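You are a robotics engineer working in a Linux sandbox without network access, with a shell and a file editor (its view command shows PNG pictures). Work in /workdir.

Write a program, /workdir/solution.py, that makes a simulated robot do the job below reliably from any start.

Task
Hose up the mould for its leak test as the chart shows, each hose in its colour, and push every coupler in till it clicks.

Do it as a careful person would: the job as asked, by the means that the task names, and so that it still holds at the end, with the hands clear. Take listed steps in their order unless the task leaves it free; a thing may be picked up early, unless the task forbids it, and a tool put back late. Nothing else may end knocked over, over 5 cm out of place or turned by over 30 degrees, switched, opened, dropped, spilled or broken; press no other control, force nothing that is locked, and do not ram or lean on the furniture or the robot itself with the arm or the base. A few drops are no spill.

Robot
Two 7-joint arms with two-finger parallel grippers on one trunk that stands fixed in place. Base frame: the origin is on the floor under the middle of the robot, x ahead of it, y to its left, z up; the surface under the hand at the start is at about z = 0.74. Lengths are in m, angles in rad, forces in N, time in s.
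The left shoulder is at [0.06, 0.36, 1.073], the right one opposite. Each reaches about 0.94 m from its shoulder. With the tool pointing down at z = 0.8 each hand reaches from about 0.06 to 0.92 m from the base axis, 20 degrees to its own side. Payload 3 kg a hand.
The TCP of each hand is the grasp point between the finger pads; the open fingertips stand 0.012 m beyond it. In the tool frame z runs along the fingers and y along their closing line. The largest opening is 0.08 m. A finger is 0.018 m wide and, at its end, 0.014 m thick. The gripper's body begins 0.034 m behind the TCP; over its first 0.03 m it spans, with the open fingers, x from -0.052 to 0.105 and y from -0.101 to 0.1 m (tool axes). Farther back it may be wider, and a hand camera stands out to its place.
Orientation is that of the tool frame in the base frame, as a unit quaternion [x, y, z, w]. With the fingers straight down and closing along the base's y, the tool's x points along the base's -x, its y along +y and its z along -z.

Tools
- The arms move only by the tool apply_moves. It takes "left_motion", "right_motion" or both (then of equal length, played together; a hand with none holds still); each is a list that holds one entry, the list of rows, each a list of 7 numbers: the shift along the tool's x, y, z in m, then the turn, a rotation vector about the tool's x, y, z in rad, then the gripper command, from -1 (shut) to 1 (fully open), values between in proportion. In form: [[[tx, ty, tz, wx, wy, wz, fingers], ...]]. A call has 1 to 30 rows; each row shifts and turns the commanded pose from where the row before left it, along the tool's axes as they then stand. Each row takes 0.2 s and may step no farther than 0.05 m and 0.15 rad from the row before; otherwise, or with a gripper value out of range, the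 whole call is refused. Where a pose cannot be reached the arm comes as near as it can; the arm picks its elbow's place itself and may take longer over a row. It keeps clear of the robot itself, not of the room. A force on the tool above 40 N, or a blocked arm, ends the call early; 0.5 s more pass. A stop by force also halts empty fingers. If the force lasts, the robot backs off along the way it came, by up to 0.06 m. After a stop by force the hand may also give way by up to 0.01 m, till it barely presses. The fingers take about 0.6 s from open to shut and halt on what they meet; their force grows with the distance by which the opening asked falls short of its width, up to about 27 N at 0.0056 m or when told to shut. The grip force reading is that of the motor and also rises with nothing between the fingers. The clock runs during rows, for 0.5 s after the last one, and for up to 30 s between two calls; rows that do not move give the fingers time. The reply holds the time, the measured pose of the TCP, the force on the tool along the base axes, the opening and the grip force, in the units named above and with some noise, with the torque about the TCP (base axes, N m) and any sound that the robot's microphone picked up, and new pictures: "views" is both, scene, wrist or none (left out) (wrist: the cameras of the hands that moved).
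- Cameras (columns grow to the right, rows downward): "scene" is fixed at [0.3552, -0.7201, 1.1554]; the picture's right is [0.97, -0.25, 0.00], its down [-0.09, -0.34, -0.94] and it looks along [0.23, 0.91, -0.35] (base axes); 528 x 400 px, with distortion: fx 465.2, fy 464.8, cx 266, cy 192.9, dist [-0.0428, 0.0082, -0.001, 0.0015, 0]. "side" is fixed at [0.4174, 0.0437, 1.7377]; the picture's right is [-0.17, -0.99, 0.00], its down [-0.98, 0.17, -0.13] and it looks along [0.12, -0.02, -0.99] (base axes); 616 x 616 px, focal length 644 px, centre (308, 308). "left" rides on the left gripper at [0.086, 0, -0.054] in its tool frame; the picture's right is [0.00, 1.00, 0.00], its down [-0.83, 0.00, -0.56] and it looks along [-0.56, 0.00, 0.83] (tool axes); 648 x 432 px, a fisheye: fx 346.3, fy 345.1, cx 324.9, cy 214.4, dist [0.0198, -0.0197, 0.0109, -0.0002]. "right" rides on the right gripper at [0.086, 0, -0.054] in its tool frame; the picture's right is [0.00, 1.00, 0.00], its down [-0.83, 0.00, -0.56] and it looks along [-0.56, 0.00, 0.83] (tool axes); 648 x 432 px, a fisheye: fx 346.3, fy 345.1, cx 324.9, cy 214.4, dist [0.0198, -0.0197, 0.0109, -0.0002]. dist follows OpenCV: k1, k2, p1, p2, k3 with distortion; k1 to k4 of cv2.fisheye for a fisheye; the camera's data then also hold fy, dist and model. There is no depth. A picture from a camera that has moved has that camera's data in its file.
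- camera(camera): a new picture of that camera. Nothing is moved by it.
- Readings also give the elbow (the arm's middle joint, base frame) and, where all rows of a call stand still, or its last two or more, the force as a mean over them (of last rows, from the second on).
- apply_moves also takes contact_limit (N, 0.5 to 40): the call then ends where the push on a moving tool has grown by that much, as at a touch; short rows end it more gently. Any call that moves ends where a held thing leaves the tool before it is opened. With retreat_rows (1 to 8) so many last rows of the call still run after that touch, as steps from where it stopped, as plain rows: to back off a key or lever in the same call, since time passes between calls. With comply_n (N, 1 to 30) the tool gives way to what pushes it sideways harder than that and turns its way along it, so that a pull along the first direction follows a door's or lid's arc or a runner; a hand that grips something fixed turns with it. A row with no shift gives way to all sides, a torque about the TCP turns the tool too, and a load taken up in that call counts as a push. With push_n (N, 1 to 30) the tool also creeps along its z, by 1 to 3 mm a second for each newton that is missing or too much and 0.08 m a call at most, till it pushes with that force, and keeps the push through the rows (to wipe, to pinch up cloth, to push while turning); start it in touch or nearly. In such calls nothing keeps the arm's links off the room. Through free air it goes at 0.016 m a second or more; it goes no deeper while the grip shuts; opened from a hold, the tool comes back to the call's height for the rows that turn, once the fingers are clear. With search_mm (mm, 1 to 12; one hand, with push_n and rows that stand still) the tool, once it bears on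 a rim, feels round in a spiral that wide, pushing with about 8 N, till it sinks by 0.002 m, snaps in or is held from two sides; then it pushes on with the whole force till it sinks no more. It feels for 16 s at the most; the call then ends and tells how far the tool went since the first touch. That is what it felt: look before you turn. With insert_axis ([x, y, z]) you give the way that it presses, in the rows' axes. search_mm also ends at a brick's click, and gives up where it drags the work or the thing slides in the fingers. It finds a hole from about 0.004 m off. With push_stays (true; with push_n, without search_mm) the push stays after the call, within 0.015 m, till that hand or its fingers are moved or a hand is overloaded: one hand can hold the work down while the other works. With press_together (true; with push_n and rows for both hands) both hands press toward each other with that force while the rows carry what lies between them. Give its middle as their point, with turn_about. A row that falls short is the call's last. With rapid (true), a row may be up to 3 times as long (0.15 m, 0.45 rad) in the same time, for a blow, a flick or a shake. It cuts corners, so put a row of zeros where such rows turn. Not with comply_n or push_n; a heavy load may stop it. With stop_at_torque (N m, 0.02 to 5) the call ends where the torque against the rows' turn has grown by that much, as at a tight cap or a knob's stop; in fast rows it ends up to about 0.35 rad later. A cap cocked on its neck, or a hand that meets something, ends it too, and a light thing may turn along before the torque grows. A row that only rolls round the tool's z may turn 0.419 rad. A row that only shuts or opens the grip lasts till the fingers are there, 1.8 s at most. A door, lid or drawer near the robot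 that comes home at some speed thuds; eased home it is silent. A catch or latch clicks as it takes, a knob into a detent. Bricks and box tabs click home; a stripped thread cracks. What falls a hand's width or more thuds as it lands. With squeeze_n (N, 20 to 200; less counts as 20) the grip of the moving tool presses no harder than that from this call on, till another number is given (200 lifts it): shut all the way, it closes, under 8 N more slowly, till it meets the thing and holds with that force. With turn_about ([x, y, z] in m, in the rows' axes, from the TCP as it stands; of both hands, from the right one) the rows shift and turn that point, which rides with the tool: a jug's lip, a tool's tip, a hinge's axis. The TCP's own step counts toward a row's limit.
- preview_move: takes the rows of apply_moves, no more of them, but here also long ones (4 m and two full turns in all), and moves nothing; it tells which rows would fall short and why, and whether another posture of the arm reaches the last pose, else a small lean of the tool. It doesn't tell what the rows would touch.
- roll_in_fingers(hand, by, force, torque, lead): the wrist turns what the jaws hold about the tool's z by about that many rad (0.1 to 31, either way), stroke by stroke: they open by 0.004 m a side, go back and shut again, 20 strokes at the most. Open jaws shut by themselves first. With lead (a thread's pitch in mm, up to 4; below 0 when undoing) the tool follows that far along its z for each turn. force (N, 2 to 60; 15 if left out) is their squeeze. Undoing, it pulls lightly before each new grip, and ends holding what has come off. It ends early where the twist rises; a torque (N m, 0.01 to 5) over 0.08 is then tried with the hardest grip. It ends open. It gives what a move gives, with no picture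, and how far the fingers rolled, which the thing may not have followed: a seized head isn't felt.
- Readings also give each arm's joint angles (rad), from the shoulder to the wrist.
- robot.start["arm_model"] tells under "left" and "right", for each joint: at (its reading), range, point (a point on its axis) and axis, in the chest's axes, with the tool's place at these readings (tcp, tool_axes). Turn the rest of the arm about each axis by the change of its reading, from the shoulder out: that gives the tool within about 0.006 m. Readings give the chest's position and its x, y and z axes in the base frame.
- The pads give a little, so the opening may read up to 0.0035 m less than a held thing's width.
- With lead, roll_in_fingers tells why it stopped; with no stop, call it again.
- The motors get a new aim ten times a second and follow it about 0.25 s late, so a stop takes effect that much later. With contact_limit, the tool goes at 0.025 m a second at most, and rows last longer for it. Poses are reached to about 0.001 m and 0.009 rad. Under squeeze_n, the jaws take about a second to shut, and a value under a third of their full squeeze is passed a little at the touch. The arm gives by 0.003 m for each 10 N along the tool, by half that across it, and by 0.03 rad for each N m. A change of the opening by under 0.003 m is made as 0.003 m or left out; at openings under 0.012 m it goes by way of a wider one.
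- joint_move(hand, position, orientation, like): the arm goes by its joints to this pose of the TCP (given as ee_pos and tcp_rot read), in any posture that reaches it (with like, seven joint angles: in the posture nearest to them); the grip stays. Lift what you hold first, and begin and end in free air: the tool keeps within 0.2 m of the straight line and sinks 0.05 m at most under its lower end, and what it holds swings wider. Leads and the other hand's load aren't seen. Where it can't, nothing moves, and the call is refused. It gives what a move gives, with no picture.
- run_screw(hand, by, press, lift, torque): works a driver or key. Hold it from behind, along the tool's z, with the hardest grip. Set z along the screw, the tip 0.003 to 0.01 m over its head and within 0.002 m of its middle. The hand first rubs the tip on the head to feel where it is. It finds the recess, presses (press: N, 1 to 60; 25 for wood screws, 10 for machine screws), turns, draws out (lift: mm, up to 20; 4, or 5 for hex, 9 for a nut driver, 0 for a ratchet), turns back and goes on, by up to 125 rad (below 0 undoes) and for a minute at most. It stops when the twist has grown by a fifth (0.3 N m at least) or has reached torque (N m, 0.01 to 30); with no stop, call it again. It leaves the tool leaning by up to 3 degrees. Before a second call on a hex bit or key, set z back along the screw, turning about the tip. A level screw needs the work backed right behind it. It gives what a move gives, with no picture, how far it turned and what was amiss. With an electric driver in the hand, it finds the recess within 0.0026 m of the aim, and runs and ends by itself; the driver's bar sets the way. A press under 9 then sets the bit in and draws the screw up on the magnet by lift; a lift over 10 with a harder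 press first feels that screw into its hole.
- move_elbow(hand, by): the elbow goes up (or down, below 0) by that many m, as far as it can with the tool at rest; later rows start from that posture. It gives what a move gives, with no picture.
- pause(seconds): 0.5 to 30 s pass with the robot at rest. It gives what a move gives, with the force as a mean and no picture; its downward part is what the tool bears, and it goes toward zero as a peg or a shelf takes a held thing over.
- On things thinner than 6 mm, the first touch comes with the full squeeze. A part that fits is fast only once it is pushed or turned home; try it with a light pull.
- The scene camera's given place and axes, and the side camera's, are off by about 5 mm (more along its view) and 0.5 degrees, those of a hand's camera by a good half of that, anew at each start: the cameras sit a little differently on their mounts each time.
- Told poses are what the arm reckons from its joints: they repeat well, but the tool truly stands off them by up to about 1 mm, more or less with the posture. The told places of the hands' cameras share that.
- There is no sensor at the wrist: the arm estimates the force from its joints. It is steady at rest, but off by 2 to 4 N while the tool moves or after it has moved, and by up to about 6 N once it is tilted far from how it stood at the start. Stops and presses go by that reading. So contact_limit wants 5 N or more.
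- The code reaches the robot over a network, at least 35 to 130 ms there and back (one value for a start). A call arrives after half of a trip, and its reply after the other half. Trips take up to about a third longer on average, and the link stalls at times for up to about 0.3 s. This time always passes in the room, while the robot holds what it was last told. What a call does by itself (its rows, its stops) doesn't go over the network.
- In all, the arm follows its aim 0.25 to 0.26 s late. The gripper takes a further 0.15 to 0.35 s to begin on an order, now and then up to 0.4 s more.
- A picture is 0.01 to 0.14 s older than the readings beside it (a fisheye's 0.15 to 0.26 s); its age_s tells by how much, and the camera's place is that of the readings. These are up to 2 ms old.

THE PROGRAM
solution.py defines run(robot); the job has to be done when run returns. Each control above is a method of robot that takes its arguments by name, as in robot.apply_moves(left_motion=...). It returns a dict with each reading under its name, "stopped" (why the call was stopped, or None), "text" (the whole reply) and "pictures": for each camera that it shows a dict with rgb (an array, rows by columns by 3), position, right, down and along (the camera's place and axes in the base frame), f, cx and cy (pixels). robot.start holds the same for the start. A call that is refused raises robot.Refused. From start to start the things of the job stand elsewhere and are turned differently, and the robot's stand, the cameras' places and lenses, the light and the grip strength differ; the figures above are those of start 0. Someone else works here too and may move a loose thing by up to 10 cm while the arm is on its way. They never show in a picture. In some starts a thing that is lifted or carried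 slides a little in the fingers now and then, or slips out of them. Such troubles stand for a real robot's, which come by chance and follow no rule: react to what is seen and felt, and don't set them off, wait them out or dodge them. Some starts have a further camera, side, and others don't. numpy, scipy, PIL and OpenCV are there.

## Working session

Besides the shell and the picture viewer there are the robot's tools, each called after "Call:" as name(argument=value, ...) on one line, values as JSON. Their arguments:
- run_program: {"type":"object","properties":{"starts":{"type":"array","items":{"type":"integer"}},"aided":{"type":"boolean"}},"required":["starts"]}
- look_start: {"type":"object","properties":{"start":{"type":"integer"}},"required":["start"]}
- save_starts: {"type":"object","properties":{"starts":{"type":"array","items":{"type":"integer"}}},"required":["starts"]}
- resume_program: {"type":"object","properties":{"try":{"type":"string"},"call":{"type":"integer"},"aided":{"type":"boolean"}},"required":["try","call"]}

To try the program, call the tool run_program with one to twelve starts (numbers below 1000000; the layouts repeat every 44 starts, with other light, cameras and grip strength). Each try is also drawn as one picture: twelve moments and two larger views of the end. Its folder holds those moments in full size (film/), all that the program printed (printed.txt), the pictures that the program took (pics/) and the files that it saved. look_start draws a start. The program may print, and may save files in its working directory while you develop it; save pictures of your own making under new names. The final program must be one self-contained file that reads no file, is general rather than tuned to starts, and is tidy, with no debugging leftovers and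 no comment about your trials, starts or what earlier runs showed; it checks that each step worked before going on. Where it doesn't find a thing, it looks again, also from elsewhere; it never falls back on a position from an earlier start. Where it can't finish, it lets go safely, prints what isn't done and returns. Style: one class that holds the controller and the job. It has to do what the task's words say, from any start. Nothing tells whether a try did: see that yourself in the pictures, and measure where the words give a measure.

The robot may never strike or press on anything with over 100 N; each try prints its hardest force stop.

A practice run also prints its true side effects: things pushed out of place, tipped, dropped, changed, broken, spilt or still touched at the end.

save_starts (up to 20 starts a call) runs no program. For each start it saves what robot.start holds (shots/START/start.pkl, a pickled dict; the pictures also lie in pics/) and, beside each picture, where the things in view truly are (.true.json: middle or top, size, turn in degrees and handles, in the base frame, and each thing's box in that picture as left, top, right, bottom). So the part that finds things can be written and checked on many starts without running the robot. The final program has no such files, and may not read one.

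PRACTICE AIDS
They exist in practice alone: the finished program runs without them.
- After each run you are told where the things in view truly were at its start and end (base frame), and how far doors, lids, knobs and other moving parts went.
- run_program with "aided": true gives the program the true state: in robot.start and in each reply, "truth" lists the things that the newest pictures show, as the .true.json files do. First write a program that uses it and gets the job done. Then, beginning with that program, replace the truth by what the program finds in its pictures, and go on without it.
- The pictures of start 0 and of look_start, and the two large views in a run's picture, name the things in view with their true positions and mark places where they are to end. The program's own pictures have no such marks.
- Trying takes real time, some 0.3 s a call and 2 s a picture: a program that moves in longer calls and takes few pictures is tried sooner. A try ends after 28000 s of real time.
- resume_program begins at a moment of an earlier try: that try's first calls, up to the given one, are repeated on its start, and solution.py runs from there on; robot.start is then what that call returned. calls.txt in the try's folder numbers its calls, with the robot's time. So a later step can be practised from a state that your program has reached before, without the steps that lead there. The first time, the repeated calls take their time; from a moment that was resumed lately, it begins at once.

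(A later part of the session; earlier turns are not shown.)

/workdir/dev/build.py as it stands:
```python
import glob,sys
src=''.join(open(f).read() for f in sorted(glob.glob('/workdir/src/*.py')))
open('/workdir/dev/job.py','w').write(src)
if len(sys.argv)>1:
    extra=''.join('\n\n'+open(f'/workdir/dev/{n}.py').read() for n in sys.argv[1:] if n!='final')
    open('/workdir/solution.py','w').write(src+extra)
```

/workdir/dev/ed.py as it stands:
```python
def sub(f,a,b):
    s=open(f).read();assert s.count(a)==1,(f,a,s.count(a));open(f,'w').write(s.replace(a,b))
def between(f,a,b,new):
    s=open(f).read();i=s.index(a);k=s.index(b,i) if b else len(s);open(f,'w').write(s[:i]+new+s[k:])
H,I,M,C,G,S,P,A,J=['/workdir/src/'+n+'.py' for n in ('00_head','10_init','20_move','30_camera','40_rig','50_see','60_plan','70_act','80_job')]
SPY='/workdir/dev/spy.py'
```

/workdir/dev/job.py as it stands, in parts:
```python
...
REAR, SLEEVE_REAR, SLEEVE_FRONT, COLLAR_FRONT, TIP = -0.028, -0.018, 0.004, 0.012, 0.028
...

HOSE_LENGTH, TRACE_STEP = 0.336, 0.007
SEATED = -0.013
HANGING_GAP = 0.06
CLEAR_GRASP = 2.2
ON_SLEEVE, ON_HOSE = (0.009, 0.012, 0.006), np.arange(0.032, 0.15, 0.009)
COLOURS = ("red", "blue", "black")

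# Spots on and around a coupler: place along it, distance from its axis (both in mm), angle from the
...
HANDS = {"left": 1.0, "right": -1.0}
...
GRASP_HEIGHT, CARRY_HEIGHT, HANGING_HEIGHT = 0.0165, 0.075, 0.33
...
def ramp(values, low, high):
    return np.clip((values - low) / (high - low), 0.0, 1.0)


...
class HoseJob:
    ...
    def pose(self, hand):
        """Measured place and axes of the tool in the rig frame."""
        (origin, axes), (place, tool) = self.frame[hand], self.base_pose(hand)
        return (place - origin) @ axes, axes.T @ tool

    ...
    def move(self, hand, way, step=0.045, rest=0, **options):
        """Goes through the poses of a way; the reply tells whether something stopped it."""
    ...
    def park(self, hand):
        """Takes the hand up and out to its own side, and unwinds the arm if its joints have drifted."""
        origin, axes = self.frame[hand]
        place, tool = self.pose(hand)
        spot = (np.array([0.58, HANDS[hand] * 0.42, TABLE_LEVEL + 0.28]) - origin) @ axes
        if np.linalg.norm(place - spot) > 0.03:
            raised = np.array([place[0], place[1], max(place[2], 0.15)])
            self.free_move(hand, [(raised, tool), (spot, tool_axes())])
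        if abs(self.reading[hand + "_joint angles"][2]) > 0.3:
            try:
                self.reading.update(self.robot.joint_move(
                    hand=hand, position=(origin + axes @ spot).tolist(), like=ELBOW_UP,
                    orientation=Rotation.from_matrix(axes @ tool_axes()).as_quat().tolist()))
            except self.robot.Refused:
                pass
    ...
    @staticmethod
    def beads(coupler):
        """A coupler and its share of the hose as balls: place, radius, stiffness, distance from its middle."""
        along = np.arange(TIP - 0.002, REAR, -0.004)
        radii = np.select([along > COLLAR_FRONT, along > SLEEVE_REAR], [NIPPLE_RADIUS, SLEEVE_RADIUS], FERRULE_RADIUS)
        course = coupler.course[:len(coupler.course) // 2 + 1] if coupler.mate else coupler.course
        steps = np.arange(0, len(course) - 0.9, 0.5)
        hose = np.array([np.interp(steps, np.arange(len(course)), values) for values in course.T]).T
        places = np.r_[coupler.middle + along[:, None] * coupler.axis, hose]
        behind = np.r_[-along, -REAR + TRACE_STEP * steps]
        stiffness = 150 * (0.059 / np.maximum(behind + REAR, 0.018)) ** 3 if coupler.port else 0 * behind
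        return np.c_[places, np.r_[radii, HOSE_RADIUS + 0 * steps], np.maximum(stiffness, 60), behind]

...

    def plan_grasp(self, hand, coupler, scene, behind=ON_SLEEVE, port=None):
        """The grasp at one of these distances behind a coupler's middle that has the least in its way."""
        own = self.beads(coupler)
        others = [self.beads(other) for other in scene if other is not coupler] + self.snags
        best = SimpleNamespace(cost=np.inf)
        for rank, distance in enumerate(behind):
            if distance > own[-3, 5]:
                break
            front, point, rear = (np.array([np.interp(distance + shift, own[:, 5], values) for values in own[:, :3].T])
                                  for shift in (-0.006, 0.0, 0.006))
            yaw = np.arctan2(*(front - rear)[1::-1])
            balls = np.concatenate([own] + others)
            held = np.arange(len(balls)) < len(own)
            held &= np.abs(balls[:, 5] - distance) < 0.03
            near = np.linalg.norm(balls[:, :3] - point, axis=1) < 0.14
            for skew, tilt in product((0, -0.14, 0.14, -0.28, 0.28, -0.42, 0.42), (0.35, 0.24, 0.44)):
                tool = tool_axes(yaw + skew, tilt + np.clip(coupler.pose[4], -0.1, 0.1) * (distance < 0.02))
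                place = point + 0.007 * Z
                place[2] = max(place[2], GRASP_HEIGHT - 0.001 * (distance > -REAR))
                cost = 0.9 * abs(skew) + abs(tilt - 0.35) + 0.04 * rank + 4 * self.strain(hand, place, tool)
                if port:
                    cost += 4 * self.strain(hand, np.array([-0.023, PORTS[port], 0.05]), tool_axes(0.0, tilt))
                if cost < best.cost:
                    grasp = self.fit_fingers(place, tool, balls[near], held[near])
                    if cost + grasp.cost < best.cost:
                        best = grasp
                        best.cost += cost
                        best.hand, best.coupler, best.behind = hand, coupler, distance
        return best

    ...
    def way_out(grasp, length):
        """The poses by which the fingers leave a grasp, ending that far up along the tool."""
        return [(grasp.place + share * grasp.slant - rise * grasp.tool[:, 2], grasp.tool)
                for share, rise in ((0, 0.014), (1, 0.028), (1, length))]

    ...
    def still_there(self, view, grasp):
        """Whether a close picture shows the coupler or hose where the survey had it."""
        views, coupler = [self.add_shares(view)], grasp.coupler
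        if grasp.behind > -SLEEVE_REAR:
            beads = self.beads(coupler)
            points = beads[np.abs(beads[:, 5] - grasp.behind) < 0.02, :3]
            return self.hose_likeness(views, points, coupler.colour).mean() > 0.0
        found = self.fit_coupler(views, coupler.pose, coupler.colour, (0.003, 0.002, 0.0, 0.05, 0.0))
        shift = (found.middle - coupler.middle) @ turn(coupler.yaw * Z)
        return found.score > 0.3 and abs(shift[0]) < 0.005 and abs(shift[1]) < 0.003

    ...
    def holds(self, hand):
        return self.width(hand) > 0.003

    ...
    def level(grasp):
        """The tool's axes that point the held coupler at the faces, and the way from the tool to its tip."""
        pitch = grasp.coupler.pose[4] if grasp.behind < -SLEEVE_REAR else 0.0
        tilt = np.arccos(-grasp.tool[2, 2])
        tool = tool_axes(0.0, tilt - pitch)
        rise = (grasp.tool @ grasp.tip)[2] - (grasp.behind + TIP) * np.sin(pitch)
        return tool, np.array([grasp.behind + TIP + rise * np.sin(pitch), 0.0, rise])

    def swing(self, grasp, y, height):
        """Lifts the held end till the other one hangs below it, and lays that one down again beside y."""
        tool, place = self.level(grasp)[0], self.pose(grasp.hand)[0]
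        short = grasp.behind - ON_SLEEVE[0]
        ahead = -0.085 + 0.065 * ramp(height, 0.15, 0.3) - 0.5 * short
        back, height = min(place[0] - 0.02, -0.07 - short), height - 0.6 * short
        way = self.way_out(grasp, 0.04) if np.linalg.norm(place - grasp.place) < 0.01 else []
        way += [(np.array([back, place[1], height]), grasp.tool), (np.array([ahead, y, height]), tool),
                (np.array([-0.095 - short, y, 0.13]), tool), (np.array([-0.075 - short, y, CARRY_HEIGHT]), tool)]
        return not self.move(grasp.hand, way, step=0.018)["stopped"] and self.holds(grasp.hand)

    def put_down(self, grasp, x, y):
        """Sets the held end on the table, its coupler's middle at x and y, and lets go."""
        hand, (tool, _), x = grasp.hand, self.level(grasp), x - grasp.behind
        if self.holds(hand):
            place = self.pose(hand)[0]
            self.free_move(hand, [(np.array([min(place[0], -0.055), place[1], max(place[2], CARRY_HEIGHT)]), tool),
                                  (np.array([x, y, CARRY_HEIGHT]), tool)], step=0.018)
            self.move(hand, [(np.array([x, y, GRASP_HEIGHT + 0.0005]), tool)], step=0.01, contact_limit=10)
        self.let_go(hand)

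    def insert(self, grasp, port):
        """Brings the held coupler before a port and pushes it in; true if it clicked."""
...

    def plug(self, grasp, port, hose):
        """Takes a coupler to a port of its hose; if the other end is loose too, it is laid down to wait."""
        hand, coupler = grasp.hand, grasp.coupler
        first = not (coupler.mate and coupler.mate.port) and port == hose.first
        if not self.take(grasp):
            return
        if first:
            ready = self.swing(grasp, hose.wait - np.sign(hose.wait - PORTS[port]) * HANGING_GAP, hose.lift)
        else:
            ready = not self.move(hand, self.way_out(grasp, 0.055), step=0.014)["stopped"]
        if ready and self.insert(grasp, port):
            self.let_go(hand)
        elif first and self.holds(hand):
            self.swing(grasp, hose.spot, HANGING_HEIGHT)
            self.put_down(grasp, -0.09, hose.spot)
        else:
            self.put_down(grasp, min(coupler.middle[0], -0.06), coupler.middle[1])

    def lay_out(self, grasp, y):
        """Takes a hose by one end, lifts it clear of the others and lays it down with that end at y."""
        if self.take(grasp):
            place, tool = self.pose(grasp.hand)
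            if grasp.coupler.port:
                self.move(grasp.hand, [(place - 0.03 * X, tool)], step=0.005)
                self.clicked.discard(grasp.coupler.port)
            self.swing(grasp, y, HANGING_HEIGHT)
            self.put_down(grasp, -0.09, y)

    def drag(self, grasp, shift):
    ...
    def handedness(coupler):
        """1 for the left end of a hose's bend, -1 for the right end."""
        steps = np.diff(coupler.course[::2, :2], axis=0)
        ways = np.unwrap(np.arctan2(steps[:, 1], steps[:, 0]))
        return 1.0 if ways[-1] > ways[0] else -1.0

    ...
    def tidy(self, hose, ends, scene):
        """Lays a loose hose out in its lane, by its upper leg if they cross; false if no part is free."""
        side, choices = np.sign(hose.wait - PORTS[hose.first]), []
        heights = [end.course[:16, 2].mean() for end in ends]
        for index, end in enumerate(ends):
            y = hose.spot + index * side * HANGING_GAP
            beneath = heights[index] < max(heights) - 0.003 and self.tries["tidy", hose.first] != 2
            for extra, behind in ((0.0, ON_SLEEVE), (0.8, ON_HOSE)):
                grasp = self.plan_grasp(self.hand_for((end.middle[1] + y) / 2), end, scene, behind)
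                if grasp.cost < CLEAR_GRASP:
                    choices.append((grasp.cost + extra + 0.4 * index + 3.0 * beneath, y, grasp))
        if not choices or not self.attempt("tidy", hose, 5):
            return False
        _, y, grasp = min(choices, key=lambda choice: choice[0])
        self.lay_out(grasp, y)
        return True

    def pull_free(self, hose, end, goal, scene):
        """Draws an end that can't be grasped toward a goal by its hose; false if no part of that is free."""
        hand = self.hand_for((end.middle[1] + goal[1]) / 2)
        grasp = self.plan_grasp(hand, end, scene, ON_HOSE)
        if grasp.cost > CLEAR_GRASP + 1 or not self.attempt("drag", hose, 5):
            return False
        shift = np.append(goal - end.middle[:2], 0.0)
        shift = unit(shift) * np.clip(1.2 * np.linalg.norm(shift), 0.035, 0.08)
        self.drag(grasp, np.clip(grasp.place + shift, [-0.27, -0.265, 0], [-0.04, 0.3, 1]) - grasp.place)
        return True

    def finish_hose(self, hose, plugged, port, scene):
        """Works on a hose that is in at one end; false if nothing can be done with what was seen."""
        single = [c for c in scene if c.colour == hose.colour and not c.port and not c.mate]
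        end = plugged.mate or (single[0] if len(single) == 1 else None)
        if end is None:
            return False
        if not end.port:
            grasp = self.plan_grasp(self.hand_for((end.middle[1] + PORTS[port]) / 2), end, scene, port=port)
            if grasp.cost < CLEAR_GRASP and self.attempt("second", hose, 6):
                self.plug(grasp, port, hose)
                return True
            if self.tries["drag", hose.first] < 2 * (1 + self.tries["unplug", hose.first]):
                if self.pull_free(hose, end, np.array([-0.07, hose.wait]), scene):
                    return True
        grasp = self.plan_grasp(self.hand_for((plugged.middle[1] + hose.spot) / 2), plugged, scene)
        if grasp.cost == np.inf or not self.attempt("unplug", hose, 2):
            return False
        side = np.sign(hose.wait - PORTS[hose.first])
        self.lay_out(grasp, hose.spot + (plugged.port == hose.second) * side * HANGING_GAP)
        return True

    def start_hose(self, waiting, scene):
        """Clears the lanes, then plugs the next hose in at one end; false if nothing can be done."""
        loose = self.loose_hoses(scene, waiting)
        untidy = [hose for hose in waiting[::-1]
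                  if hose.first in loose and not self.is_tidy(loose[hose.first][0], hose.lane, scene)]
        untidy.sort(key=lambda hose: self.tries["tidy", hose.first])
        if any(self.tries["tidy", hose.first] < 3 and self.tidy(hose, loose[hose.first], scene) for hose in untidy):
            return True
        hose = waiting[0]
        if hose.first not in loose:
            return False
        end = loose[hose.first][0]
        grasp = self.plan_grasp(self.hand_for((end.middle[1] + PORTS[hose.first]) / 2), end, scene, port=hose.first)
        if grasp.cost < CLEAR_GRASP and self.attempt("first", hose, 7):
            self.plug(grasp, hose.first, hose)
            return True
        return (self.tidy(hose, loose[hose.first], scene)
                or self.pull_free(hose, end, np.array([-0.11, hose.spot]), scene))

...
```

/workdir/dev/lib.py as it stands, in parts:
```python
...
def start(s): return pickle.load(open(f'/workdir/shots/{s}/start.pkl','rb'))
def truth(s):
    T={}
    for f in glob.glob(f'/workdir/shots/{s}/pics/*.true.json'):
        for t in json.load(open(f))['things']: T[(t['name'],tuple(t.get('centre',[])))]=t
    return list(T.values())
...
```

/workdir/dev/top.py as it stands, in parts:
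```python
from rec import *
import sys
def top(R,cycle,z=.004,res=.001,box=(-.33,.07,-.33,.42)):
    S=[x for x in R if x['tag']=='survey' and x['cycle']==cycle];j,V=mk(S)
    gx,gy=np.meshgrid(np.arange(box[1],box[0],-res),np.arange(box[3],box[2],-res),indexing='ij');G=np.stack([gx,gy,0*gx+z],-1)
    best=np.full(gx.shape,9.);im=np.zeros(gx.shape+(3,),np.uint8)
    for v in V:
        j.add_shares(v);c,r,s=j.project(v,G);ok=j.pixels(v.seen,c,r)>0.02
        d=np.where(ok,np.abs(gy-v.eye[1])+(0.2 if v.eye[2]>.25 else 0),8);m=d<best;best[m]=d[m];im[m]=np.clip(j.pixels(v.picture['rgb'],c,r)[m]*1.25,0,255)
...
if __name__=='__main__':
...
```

```bash
cd /workdir/dev && python3 sum.py '018_*'; grep -E "SURVEY|ACT|plan|FORCE40|END" ../runs/018_start23/log.txt | cut -c1-420 | head -70
```

```text
2:  l1rh l2bh l3r l4rhjj l5bhjj l6rhjj l7bhjj D''jjjj E'jj F''jj OUT2'jjjj l12bhjjjj l13bhjjjj l14bhjjj l15bhjj l16bhjj d17bhjj d18bh d19bh C'' IN2'jj l22bhjj l23bjj A''jj IN1'jj OUT1'jj B''jj  => t=1546 cycles 28 []
8:  l1r l2bh l3rh l4bh l5rh l6bh l7rh D'' E*stop* E'' l11rh l12rhj d13rhj d14rhj d15rhj F''''jjjj OUT2'jj C''jj IN2' A'' IN1'' OUT1'j B'  => t=1283 cycles 24 []
13:  l1bh l2bh l3r l4bhjj D''jj E'jj F'jj OUT2' l9bh l10bh C'' IN2'' l13bhj l14bhj A!tj l16bhjj d17bh d18bhjj d19bhj d20bhjj A''jj IN1'' OUT1'' B'''''j  => t=1271 cycles 25 []
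21: jj l1rhjjj l2rhjj l3rj D''j E'' F''jj OUT2'' C' IN2'' A'' IN1'' OUT1'' B''  => t=723 cycles 14 []
23:  l1r l2rh.j.j.j. l7rh l8rhjj l9rhjj l10bjj l11rhjj d12rhjj d13rh d14rhjj d15rh d16rh.j.jj.jj. l21rh*F40*!t l22rh C'' IN2'' A'' IN1''jj l27rh OUT1'' B''jj  => t=1368 cycles 30 ['D', 'F']
25:  l1r l2b l3rh l4kh l5khj l6khj D'' E'jj F'' OUT2''jj C'' IN2' A'' IN1'' OUT1' B'  => t=887 cycles 17 []
SURVEY 1 call 29 t=61 10 bla(-106,-217,8 y-79 p0 s0.80)~bla(-84,-216,8 y-90 p-4 s0.79)m0.26 | red(-80,-120,8 y-12 p-7 s0.77)~red(-89,-81,10 y23 p0 s0.75)m0.58 | blu(-87,1,8 y4 p-0 s0.83)~blu(-91,43,8 y5 p-0 s0.85)m0.61 | blu(-74,89,8 y-17 p-1 s0.83)~blu(-62,129,8 y-17 p-0 s0.81)m0.59 | red(-176,169,8 y-28 p-1 s0.90)~red(-156,205,8 y-29 p-1 s0.91)m0.65
  plan cost 2.23 l red(-176,169,8 y-28 p-1 s0.90) b12 at[-183.6  179.9   16.5] yaw-28 tilt19 open21 slant0 
  plan cost 0.16 l red(-176,169,8 y-28 p-1 s0.90) b68 at[-238.   201.2   15.5] yaw-24 tilt20 open30 slant0 
  plan cost 0.00 l red(-156,205,8 y-29 p-1 s0.91) b9 at[-163.7  209.8   16.5] yaw-29 tilt19 open30 slant0 
  plan cost 0.00 l red(-156,205,8 y-29 p-1 s0.91) b32 at[-183.8  220.8   15.5] yaw-29 tilt20 open30 slant0 
ACT 1 lay_out cost 0.00 l red(-156,205,8 y-29 p-1 s0.91) b9 at[-163.7  209.8   16.5] yaw-29 tilt19 open30 slant0 0.31
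SURVEY 2 call 49 t=114 10 bla(-106,-216,8 y-79 p0 s0.80)~bla(-84,-215,8 y-89 p-5 s0.80)m0.27 | red(-80,-120,9 y-12 p-7 s0.78)~red(-89,-81,10 y22 p0 s0.76)m0.59 | blu(-88,1,8 y5 p-0 s0.83)~blu(-91,43,8 y5 p0 s0.85)m0.62 | blu(-74,89,8 y-18 p0 s0.84)~blu(-62,129,8 y-18 p0 s0.80)m0.61 | red(-85,259,8 y-5 p0 s0.87)~red(-89,312,8 y-1 p0 s0.86)m0.65
  plan cost 2.62 l red(-89,-81,10 y22 p0 s0.76) b12 at[-100.4  -85.5   17. ] yaw-2 tilt20 open21 slant0 
  plan cost 0.40 l red(-89,-81,10 y22 p0 s0.76) b122 at[-201.1 -128.2   15.5] yaw27 tilt20 open30 slant0 
  plan cost 4.41 l red(-80,-120,9 y-12 p-7 s0.78) b9 at[ -88.5 -118.2   16.8] yaw-20 tilt14 open30 slant0 
  plan cost 0.20 l red(-80,-120,9 y-12 p-7 s0.78) b77 at[-157.2 -104.1   27.7] yaw-8 tilt20 open30 slant0 
ACT 2 lay_out cost 0.20 l red(-80,-120,9 y-12 p-7 s0.78) b77 at[-157.2 -104.1   27.7] yaw-8 tilt20 open30 slant0 -0.035
SURVEY 3 call 69 t=167 10 bla(-92,-226,8 y-94 p0 s0.81)~bla(-30,-226,9 y-87 p0 s0.77)m0.29 | red(-88,-51,8 y10 p-1 s0.88)~red(-87,-28,9 y1 p0 s0.89)m0.64 | blu(-87,2,8 y2 p-1 s0.82)~blu(-91,43,8 y4 p-1 s0.84)m0.60 | blu(-74,89,8 y-17 p-0 s0.84)~blu(-61,129,8 y-18 p-1 s0.80)m0.60 | red(-85,259,8 y-5 p0 s0.87)~red(-89,312,8 y-0 p0 s0.86)m0.65
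  plan cost inf bla(-30,-226,9 y-87 p0 s0.77)
  plan cost inf bla(-30,-226,9 y-87 p0 s0.77)
  plan cost inf bla(-92,-226,8 y-94 p0 s0.81)
  plan cost inf bla(-92,-226,8 y-94 p0 s0.81)
  plan cost inf bla(-30,-226,9 y-87 p0 s0.77)
  plan cost inf bla(-30,-226,9 y-87 p0 s0.77)
  plan cost inf bla(-30,-226,9 y-87 p0 s0.77)
  plan cost inf bla(-92,-226,8 y-94 p0 s0.81)
  plan cost inf bla(-92,-226,8 y-94 p0 s0.81)
  plan cost inf bla(-30,-226,9 y-87 p0 s0.77)
SURVEY 4 call 79 t=193 10 bla(-91,-226,8 y-94 p0 s0.62)~bla(-29,-226,8 y-86 p0 s0.73)m0.11 | red(-87,-51,8 y10 p-1 s0.83)~red(-87,-28,9 y1 p0 s0.85)m0.61 | blu(-87,2,8 y2 p-1 s0.81)~blu(-90,43,8 y4 p-1 s0.81)m0.56 | blu(-74,89,8 y-17 p-1 s0.79)~blu(-62,129,8 y-17 p-1 s0.79)m0.57 | red(-85,259,8 y-4 p0 s0.89)~red(-89,312,8 y-1 p0 s0.88)m0.64
  plan cost inf bla(-29,-226,8 y-86 p0 s0.73)
  plan cost inf bla(-29,-226,8 y-86 p0 s0.73)
  plan cost inf bla(-91,-226,8 y-94 p0 s0.62)
  plan cost inf bla(-91,-226,8 y-94 p0 s0.62)
  plan cost inf bla(-29,-226,8 y-86 p0 s0.73)
  plan cost inf bla(-29,-226,8 y-86 p0 s0.73)
  plan cost inf bla(-29,-226,8 y-86 p0 s0.73)
  plan cost inf bla(-91,-226,8 y-94 p0 s0.62)
  plan cost inf bla(-91,-226,8 y-94 p0 s0.62)
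  plan cost inf bla(-29,-226,8 y-86 p0 s0.73)
SURVEY 5 call 90 t=219 10 bla(-92,-226,8 y-93 p0 s0.74)~bla(-29,-226,8 y-86 p0 s0.70)m0.21 | red(-87,-50,8 y10 p-0 s0.86)~red(-87,-28,9 y1 p0 s0.88)m0.63 | blu(-87,2,8 y1 p-0 s0.82)~blu(-91,43,8 y4 p0 s0.83)m0.60 | blu(-74,89,8 y-17 p-0 s0.82)~blu(-62,129,8 y-18 p0 s0.81)m0.60 | red(-85,259,8 y-5 p-0 s0.86)~red(-89,312,8 y-1 p0 s0.85)m0.65
  plan cost inf bla(-29,-226,8 y-86 p0 s0.70)
  plan cost inf bla(-29,-226,8 y-86 p0 s0.70)
  plan cost inf bla(-92,-226,8 y-93 p0 s0.74)
  plan cost inf bla(-92,-226,8 y-93 p0 s0.74)
  plan cost inf bla(-29,-226,8 y-86 p0 s0.70)
  plan cost inf bla(-29,-226,8 y-86 p0 s0.70)
  plan cost inf bla(-29,-226,8 y-86 p0 s0.70)
  plan cost inf bla(-92,-226,8 y-93 p0 s0.74)
  plan cost inf bla(-92,-226,8 y-93 p0 s0.74)
  plan cost inf bla(-29,-226,8 y-86 p0 s0.70)
SURVEY 6 call 101 t=247 10 bla(-92,-226,8 y-94 p0 s0.77)~bla(-30,-226,9 y-86 p0 s0.77)m0.23 | red(-87,-51,8 y10 p-0 s0.86)~red(-87,-28,9 y0 p0 s0.87)m0.63 | blu(-87,2,8 y2 p-0 s0.83)~blu(-90,43,8 y3 p-1 s0.82)m0.58 | blu(-74,89,8 y-17 p-1 s0.82)~blu(-61,129,8 y-17 p-1 s0.82)m0.59 | red(-85,259,8 y-4 p0 s0.88)~red(-89,312,8 y-1 p0 s0.87)m0.64
  plan cost inf bla(-30,-226,9 y-86 p0 s0.77)
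  plan cost inf bla(-30,-226,9 y-86 p0 s0.77)
  plan cost inf bla(-92,-226,8 y-94 p0 s0.77)
  plan cost inf bla(-92,-226,8 y-94 p0 s0.77)
  plan cost inf bla(-30,-226,9 y-86 p0 s0.77)
  plan cost inf bla(-30,-226,9 y-86 p0 s0.77)
  plan cost inf bla(-30,-226,9 y-86 p0 s0.77)
  plan cost inf bla(-92,-226,8 y-94 p0 s0.77)
  plan cost inf bla(-92,-226,8 y-94 p0 s0.77)
  plan cost inf bla(-30,-226,9 y-86 p0 s0.77)
SURVEY 7 call 112 t=274 10 bla(-92,-226,8 y-95 p0 s0.82)~bla(-30,-226,8 y-87 p0 s0.79)m0.30 | red(-88,-51,8 y10 p-0 s0.89)~red(-87,-28,8 y1 p0 s0.90)m0.64 | blu(-88,2,8 y1 p-0 s0.83)~blu(-91,43,8 y4 p-1 s0.84)m0.59 | blu(-74,89,8 y-17 p-1 s0.84)~blu(-62,129,8 y-17 p-0 s0.80)m0.60 | red(-85,259,8 y-4 p-0 s0.88)~red(-89,312,8 y-1 p0 s0.87)m0.65
  plan cost 2.70 r red(-88,-51,8 y10 p-0 s0.89) b12 at[-99.2 -58.7  16.5] yaw2 tilt20 open21 slant0 
  plan cost 2.70 l red(-88,-51,8 y10 p-0 s0.89) b12 at[-99.2 -58.7  16.5] yaw2 tilt20 open21 slant0 
  plan cost 0.19 l red(-88,-51,8 y10 p-0 s0.89) b59 at[-145.4  -62.2   15.5] yaw10 tilt20 open21 slant0 
  plan cost 4.24 l red(-87,-28,8 y1 p0 s0.90) b12 at[-99.7 -25.4  16.5] yaw9 tilt20 open21 slant0 
  plan cost 0.81 l red(-87,-28,8 y1 p0 s0.90) b59 at[-149.5  -31.1   15.5] yaw-2 tilt20 open21 slant0 
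ACT 7 lay_out cost 0.19 l red(-88,-51,8 y10 p-0 s0.89) b59 at[-145.4  -62.2   15.5] yaw10 tilt20 open21 slant0 -0.095
SURVEY 8 call 132 t=330 10 bla(-31,-229,8 y-100 p0 s0.78)~bla(-88,-217,8 y-107 p0 s0.80)m0.16 | red(-84,-87,9 y-11 p-5 s0.86)~red(-84,-61,8 y14 p-1 s0.86)m0.66 | blu(-88,2,8 y2 p-1 s0.83)~blu(-91,43,8 y4 p-0 s0.85)m0.59 | blu(-74,89,8 y-17 p-0 s0.84)~blu(-62,129,8 y-18 p-0 s0.79)m0.59 | red(-85,259,8 y-4 p-0 s0.87)~red(-89,312,8 y-0 p-0 s0.86)m0.67
  plan cost 3.32 l red(-84,-61,8 y14 p-1 s0.86) b6 at[-92.9 -57.2  16.5] yaw30 tilt19 open21 slant0 
  plan cost 0.48 l red(-84,-61,8 y14 p-1 s0.86) b140 at[-218.5  -96.    15.5] yaw19 tilt20 open30 slant0 
  plan cost 3.31 l red(-84,-87,9 y-11 p-5 s0.86) b6 at[-92.3 -91.4  16.5] yaw-27 tilt15 open21 slant0 
  plan cost 0.44 l red(-84,-87,9 y-11 p-5 s0.86) b131 at[-212.2  -55.7   15.5] yaw-21 tilt20 open30 slant0 
ACT 8 lay_out cost 0.48 l red(-84,-61,8 y14 p-1 s0.86) b140 at[-218.5  -96.    15.5] yaw19 tilt20 open30 slant0 -0.095
SURVEY 9 call 154 t=387 10 bla(-31,-229,8 y-100 p0 s0.76)~bla(-70,-223,8 y-100 p0 s0.78)m0.16 | red(-102,-131,8 y-31 p-6 s0.85)~red(-92,-106,8 y-4 p-0 s0.87)m0.65 | blu(-87,2,8 y2 p-1 s0.83)~blu(-90,43,8 y4 p-1 s0.85)m0.60 | blu(-74,89,8 y-17 p-1 s0.83)~blu(-61,129,8 y-17 p-0 s0.80)m0.60 | red(-85,259,8 y-4 p-0 s0.87)~red(-89,312,8 y-0 p-0 s0.86)m0.66
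```

```bash
cd /workdir/dev && cat rec.py lib.py; nproc; python3 top.py '018_start23' 1 2 3 4
```

```text
from lib import *
import job, importlib, os
from job import *
np.set_printoptions(precision=3,suppress=True,linewidth=170)
def rundir(r): return glob.glob(f'/workdir/runs/{r:03d}_*')[0] if isinstance(r,int) else r
def records(r):
    d=rundir(r);out=[];f=open(d+'/views.pkl','rb')
    J=[(n,json.load(open(n))) for n in sorted(glob.glob(d+'/pics/*_left.json')+glob.glob(d+'/pics/*_right.json'))]
    k=0
    while True:
        try: x=pickle.load(f)
        except EOFError: break
        for i in list(range(k,len(J)))+list(range(k)):
            n,m=J[i]
            if np.allclose(m['position'],x['picture']['position'],atol=6e-5) and abs(m['age_s']-x['picture']['age_s'])<1e-3: x['file']=n[:-4]+'png';k=i+1;break
        out.append(x)
    return out
def rgb(x): return cv2.imread(x['file'])[...,::-1].copy()
class _R: start=start(0)
def mk(recs):
    j=HoseJob(_R);V=[]
    for x in recs:
        h=x['hand'];j.frame[h]=x['frame'];j.mount[h]=x['mount'];j.reading.update(x['reading'])
        V.append(j.view(h,{'pictures':{h:dict(x['picture'],rgb=rgb(x))}}))
    return j,V
def surveys(R,tag='survey',n=3):
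    S=[x for x in R if x['tag']==tag];return [S[i:i+n] for i in range(0,len(S)-n+1,n)]
def true_couplers(x):
    o,a=x['frame'];H=[];k=-1
    for t in x['truth'] or []:
        if t['name'].endswith(' hose'):k+=1
        elif 'coupler' in t['name']:
            u=heading(np.radians(t['yaw']+90),np.radians(90-t['tilt']))
            H.append((t['name'].split()[0],k,(np.array(t['centre'])-o)@a,u@a))
    return H
import numpy as np, cv2, pickle, json, glob
def axes(p):
    R=np.array([p['right'],p['down'],p['along']],float).T
    u,_,v=np.linalg.svd(R); return u@v
def project(p,X):
    X=np.asarray(X,float); c=(X-p['position'])@axes(p)
    m=p.get('model'); fy=p.get('fy',p['f'])
    if m=='fisheye':
        r=np.hypot(c[...,0],c[...,1])+1e-12; th=np.arctan2(r,c[...,2]); k=p['dist']
        d=th*(1+k[0]*th**2+k[1]*th**4+k[2]*th**6+k[3]*th**8)/r
        return np.stack([p['cx']+p['f']*d*c[...,0],p['cy']+fy*d*c[...,1]],-1)
    x=c[...,0]/c[...,2];y=c[...,1]/c[...,2]
    if m=='radial':
        k1,k2,p1,p2,k3=p['dist'];r2=x*x+y*y;s=1+k1*r2+k2*r2**2+k3*r2**3
        x,y=x*s+2*p1*x*y+p2*(r2+2*x*x),y*s+p1*(r2+2*y*y)+2*p2*x*y
    return np.stack([p['cx']+p['f']*x,p['cy']+fy*y],-1)
def ray(p,uv):
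    uv=np.asarray(uv,float).reshape(-1,1,2);K=np.array([[p['f'],0,p['cx']],[0,p.get('fy',p['f']),p['cy']],[0,0,1]])
    m=p.get('model')
    n=cv2.fisheye.undistortPoints(uv,K,np.array(p['dist'])) if m=='fisheye' else cv2.undistortPoints(uv,K,np.array(p.get('dist',[0.]*5),float))
    d=np.c_[n.reshape(-1,2),np.ones(len(n))]@axes(p).T
    return d/np.linalg.norm(d,axis=1,keepdims=True)
def tri(obs):
    A=np.zeros((3,3));b=np.zeros(3)
    for p,uv in obs:
        d=ray(p,uv)[0];M=np.eye(3)-np.outer(d,d);A+=M;b+=M@p['position']
    return np.linalg.solve(A,b)
def onz(p,uv,z):
    d=ray(p,uv);return p['position']+d*((z-p['position'][2])/d[:,2])[:,None]
def start(s): return pickle.load(open(f'/workdir/shots/{s}/start.pkl','rb'))
def truth(s):
    T={}
    for f in glob.glob(f'/workdir/shots/{s}/pics/*.true.json'):
        for t in json.load(open(f))['things']: T[(t['name'],tuple(t.get('centre',[])))]=t
    return list(T.values())
def save(name,rgb,z=1):
    if z!=1: rgb=cv2.resize(rgb,None,fx=z,fy=z,interpolation=cv2.INTER_CUBIC if z>1 else cv2.INTER_AREA)
    cv2.imwrite(f'/workdir/tmp/{name}.png',rgb[...,::-1])
def grid(ims,n):
    ims=list(ims)
    while len(ims)%n: ims.append(np.zeros_like(ims[0]))
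    return np.vstack([np.hstack(ims[i:i+n]) for i in range(0,len(ims),n)])
2
```

View /workdir/tmp/a.png

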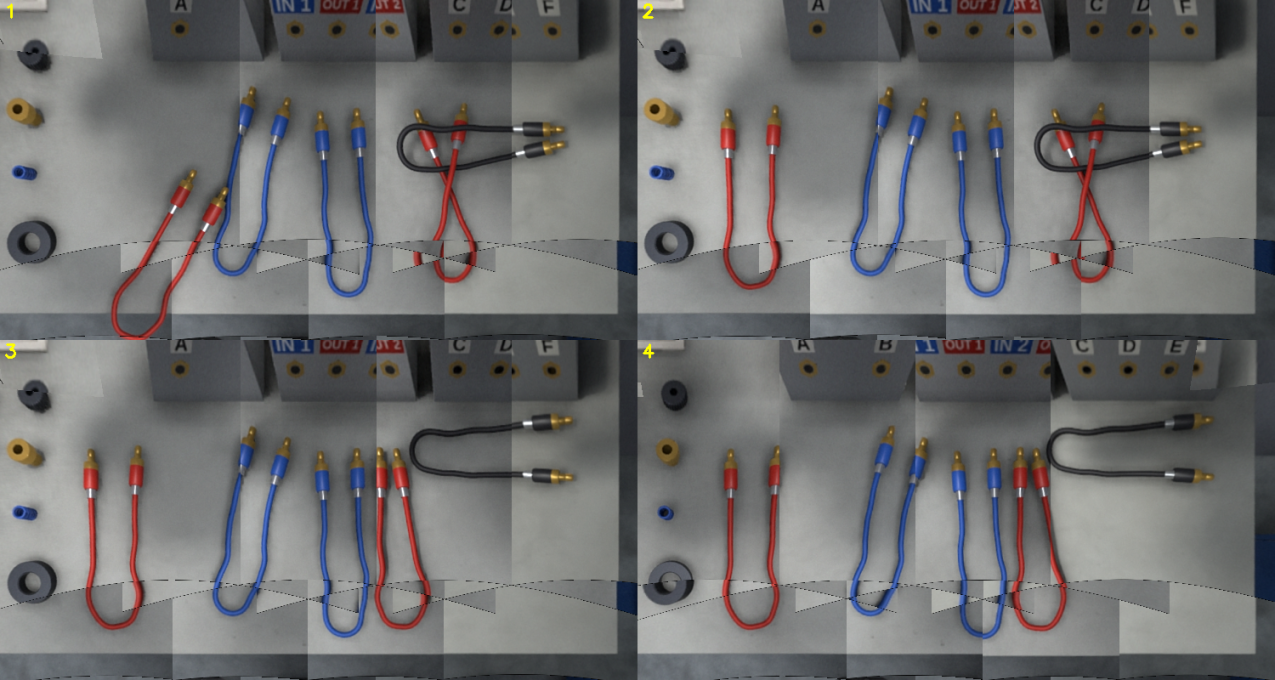

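```bash
cd /workdir/dev && python3 - <<'E'
import re,glob,collections
good={frozenset(p) for p in (("D","E"),("F","OUT 2"),("C","IN 2"),("A","IN 1"),("OUT 1","B"))}
n=0;bad=[]
for d in sorted(glob.glob('../runs/01[3-8]_*')):
    try:L=open(d+'/log.txt').read().split('\n')
    except: continue
    for l in L:
        if l.startswith('SURVEY'):
            P=set(re.findall(r'@([A-Z]+(?: \d)?)',l))
            for a,b in re.findall(r'([A-Z]+(?: \d)?)=([A-Z]+(?: \d)?)\[',l):
                n+=1
                if frozenset((a,b)) not in good: bad.append((d,l.split()[1],a,b))
            for g in good:
                if g<=P: bad.append((d,l.split()[1],'split',tuple(g)))
print(n,bad)
from lib import *
print(start(0)['arm_model']['left'])
E
```

```text
741 [('../runs/016_start7', '18', 'split', ('D', 'E')), ('../runs/016_start7', '19', 'split', ('D', 'E')), ('../runs/016_start7', '20', 'split', ('D', 'E')), ('../runs/016_start7', '21', 'split', ('D', 'E')), ('../runs/016_start7', '22', 'split', ('D', 'E')), ('../runs/016_start7', '23', 'split', ('D', 'E'))]
{'at': [0.09547, -0.00314, -0.02321, 2.22372, -0.00052, 0.92014, 0.07435], 'range': [[-2.86234, 2.86234], [-1.72788, 1.72788], [-2.86234, 2.86234], [0.10472, 3.03687], [-2.86234, 2.86234], [-0.57596, 3.12414], [-3.64774, 2.07694]], 'point': [[0.06, 0.36, 0.0], [0.06, 0.36, 0.0], [0.059, 0.3601, 0.316], [0.1413, 0.3541, 0.3163], [0.496, 0.3284, 0.1496], [0.496, 0.3284, 0.1496], [0.5839, 0.3221, 0.0426]], 'axis': [[0.0, 0.0, -1.0], [0.0953, 0.9954, 0.0], [0.0031, -0.0003, -1.0], [0.0723, 0.9974, -0.0001], [-0.7941, 0.0576, 0.6051], [0.0725, 0.9974, 0.0003], [-0.0007, -0.0002, 1.0]], 'slides': [False, False, False, False, False, False, False], 'tcp': [0.5839, 0.3221, -0.0574], 'tool_axes': [[-1.0, -0.0018, -0.0007], [-0.0018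, 1.0, 0.0002], [0.0007, 0.0002, -1.0]]}
```

```bash
cd /workdir/dev && grep -E "SURVEY (17|18|19|23) " ../runs/016_start7/log.txt | cut -c1-500; python3 top.py '016_start7' 17 18
```

```text
SURVEY 17 call 370 t=972 10 F=OUT 2[-11 -10 s0.65 0.71 m0.53] | E=D[-12 -10 s0.47 0.53 m0.04] | blu(-89,7,9 y-1 p-1 s0.80)~blu(-95,94,9 y17 p0 s0.80)m0.54 | blu(-62,124,8 y11 p-1 s0.75)~blu(-76,186,8 y12 p-0 s0.76)m0.58 | red(-89,250,8 y-1 p0 s0.86)~red(-86,302,8 y3 p-0 s0.83)m0.62
SURVEY 18 call 390 t=1024 10 F=OUT 2[-12 -10 s0.66 0.70 m0.51] | bla@E(-12,-195,42 y0 p0 s0.47)~NONE | bla@D(-10,-155,42 y0 p0 s0.51)~NONE | blu@C(-10,-115,42 y0 p0 s0.66)~blu(-94,25,8 y56 p-1 s0.79)m0.52 | blu(-62,124,8 y11 p-1 s0.73)~blu(-76,186,8 y12 p-1 s0.75)m0.54 | red(-89,251,8 y-1 p-1 s0.83)~red(-86,302,8 y3 p0 s0.81)m0.60
SURVEY 19 call 411 t=1075 10 F=OUT 2[-11 -11 s0.68 0.70 m0.52] | bla@E(-12,-195,42 y0 p0 s0.49)~NONE | bla@D(-12,-155,42 y0 p0 s0.51)~NONE | C=IN 2[-10 -9 s0.66 0.62 m0.48] | blu(-62,124,8 y11 p-1 s0.75)~blu(-75,185,8 y12 p-1 s0.76)m0.56 | red(-89,250,8 y-1 p-1 s0.85)~red(-86,302,8 y3 p-1 s0.83)m0.62
SURVEY 23 call 499 t=1276 10 F=OUT 2[-11 -11 s0.66 0.70 m0.49] | bla@E(-12,-195,42 y0 p0 s0.46)~NONE | bla@D(-11,-155,42 y0 p0 s0.48)~NONE | C=IN 2[-10 -9 s0.67 0.64 m0.44] | OUT 1=B[-11 -11 s0.72 0.71 m0.52] | IN 1=A[-10 -10 s0.67 0.63 m0.41]
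```

View /workdir/tmp/a.png

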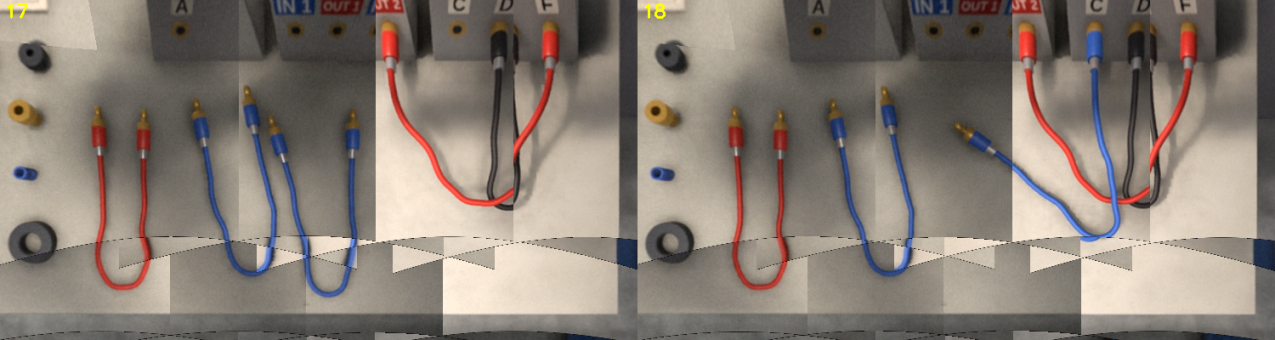

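```bash
cd /workdir/dev && python3 - <<'E'
from ed import *
# head
sub(H,'''ON_SLEEVE, ON_HOSE = (0.009, 0.012, 0.006), np.arange(0.032, 0.15, 0.009)
''','''# Distances behind a coupler's middle at which it is taken, the best first.
ON_SLEEVE, ON_LEG, ON_HOSE = (0.009, 0.012, 0.006), np.arange(0.032, 0.15, 0.009), np.arange(0.032, 0.24, 0.009)
''')
sub(H,'''CLEAR_GRASP = 2.2
''','''CLEAR_GRASP = 2.2

''')
sub(H,'''COLOURS = ("red", "blue", "black")
''','')
sub(H,'''HOSE_LENGTH, TRACE_STEP''','''COLOURS = ("red", "blue", "black")
HOSE_LENGTH, TRACE_STEP''')
sub(M,'np.array([0.58, HANDS','np.array([0.66, HANDS')
# plan
sub(P,'''    def beads(coupler):
        """A coupler and its share''','''    def beads(coupler, share=0.5):
        """A coupler and that share''')
sub(P,'coupler.course[:len(coupler.course) // 2 + 1]','coupler.course[:int(share * len(coupler.course)) + 1]')
sub(P,'''behind=ON_SLEEVE, port=None):''','''behind=ON_SLEEVE, port=None, either_way=False):''')
sub(P,'''        own = self.beads(coupler)
        others = [self.beads(other) for other in scene if other is not coupler] + self.snags
''','''        own = self.beads(coupler, 0.75)
        others = [self.beads(other, 0.25 if other is coupler.mate else 0.5) for other in scene if other is not coupler]
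        balls = np.concatenate([own] + others + self.snags)
''')
sub(P,'''            balls = np.concatenate([own] + others)
            held = np.arange(len(balls)) < len(own)
            held &= np.abs(balls[:, 5] - distance) < 0.03
''','''            if either_way:
                yaw = (yaw + np.pi / 2) % np.pi - np.pi / 2
            held = (np.arange(len(balls)) < len(own)) & (np.abs(balls[:, 5] - distance) < 0.03)
''')
sub(P,'''                if port:
''','''                cost += 4 * ramp(abs(yaw + skew), 1.7, 2.0)
                if port:
''')
# act
sub(A,'''            beads = self.beads(coupler)
''','''            beads = self.beads(coupler, 0.75)
''')
between(A,'    def swing(','    def put_down(','''    def swing(self, grasp, y, height, aside=0.0):
        """Lifts the held end till the other one hangs below it, lands that one at y + aside and goes on to y."""
        tool, place = self.level(grasp)[0], self.pose(grasp.hand)[0]
        short = grasp.behind - ON_SLEEVE[0]
        ahead = -0.085 + 0.065 * ramp(height, 0.15, 0.3) - 0.5 * short
        back, height = min(place[0] - 0.02, -0.07 - short), height - 0.6 * short
        way = self.way_out(grasp, 0.04) if np.linalg.norm(place - grasp.place) < 0.01 else []
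        way += [(np.array([back, place[1], height]), grasp.tool), (np.array([ahead, y + aside, height]), tool),
                (np.array([-0.095 - short, y + aside, 0.13]), tool),
                (np.array([-0.075 - short, y + aside, CARRY_HEIGHT]), tool),
                (np.array([-0.075 - short, y, CARRY_HEIGHT]), tool)]
        return not self.move(grasp.hand, way, step=0.018)["stopped"] and self.holds(grasp.hand)

''')
sub(A,'''    def plug(self, grasp, port, hose):
        """Takes a coupler to a port of its hose; if the other end is loose too, it is laid down to wait."""
        hand, coupler = grasp.hand, grasp.coupler
        first = not (coupler.mate and coupler.mate.port) and port == hose.first
''','''    def plug(self, grasp, port, hose, first):
        """Takes a coupler to a port of its hose; with the first end, the other is laid down to wait."""
        hand, coupler = grasp.hand, grasp.coupler
''')
sub(A,'''            self.swing(grasp, y, HANGING_HEIGHT)
            self.put_down(grasp, -0.09, y)
''','''            # Held by its leg a hose rolls in the fingers, and its other end hangs straight down, not beside it.
            aside = -self.handedness(grasp.coupler) * HANGING_GAP if grasp.behind > -REAR else 0.0
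            self.swing(grasp, y, HANGING_HEIGHT, aside)
            self.put_down(grasp, -0.09, y)
''')
sub(J,'(0.8, ON_HOSE)','(0.8, ON_LEG)')
sub(J,'grasp = self.plan_grasp(hand, end, scene, ON_HOSE)','grasp = self.plan_grasp(hand, end, scene, ON_HOSE, either_way=True)')
sub(J,'self.plug(grasp, port, hose)','self.plug(grasp, port, hose, first=False)')
sub(J,'self.plug(grasp, hose.first, hose)','self.plug(grasp, hose.first, hose, first=True)')
E
python3 build.py spy; python3 - <<'E'
import sys;sys.path.insert(0,'/workdir/dev')
from rec import *
import pickle
O=pickle.load(open('/workdir/dev/origins.pkl','rb'))
for s in range(44):
    T=[t for t in truth(s) if 'coupler' in t['name']]
    y=[(t['name'][:3],round(((t['yaw']+90+90)%180)-90)) for t in T]
    big=[a for a in y if abs(a[1])>45]
    if big: print(s,len(T),big)
E
```

```text
2 10 [('blu', 47)]
6 10 [('bla', -65), ('bla', -56)]
7 10 [('red', 48)]
8 10 [('red', -57)]
13 10 [('blu', 53)]
21 10 [('red', 57)]
23 10 [('bla', -89), ('bla', -78)]
25 10 [('red', -54), ('bla', -87)]
29 10 [('blu', -54)]
42 10 [('bla', -66), ('bla', -64)]
```

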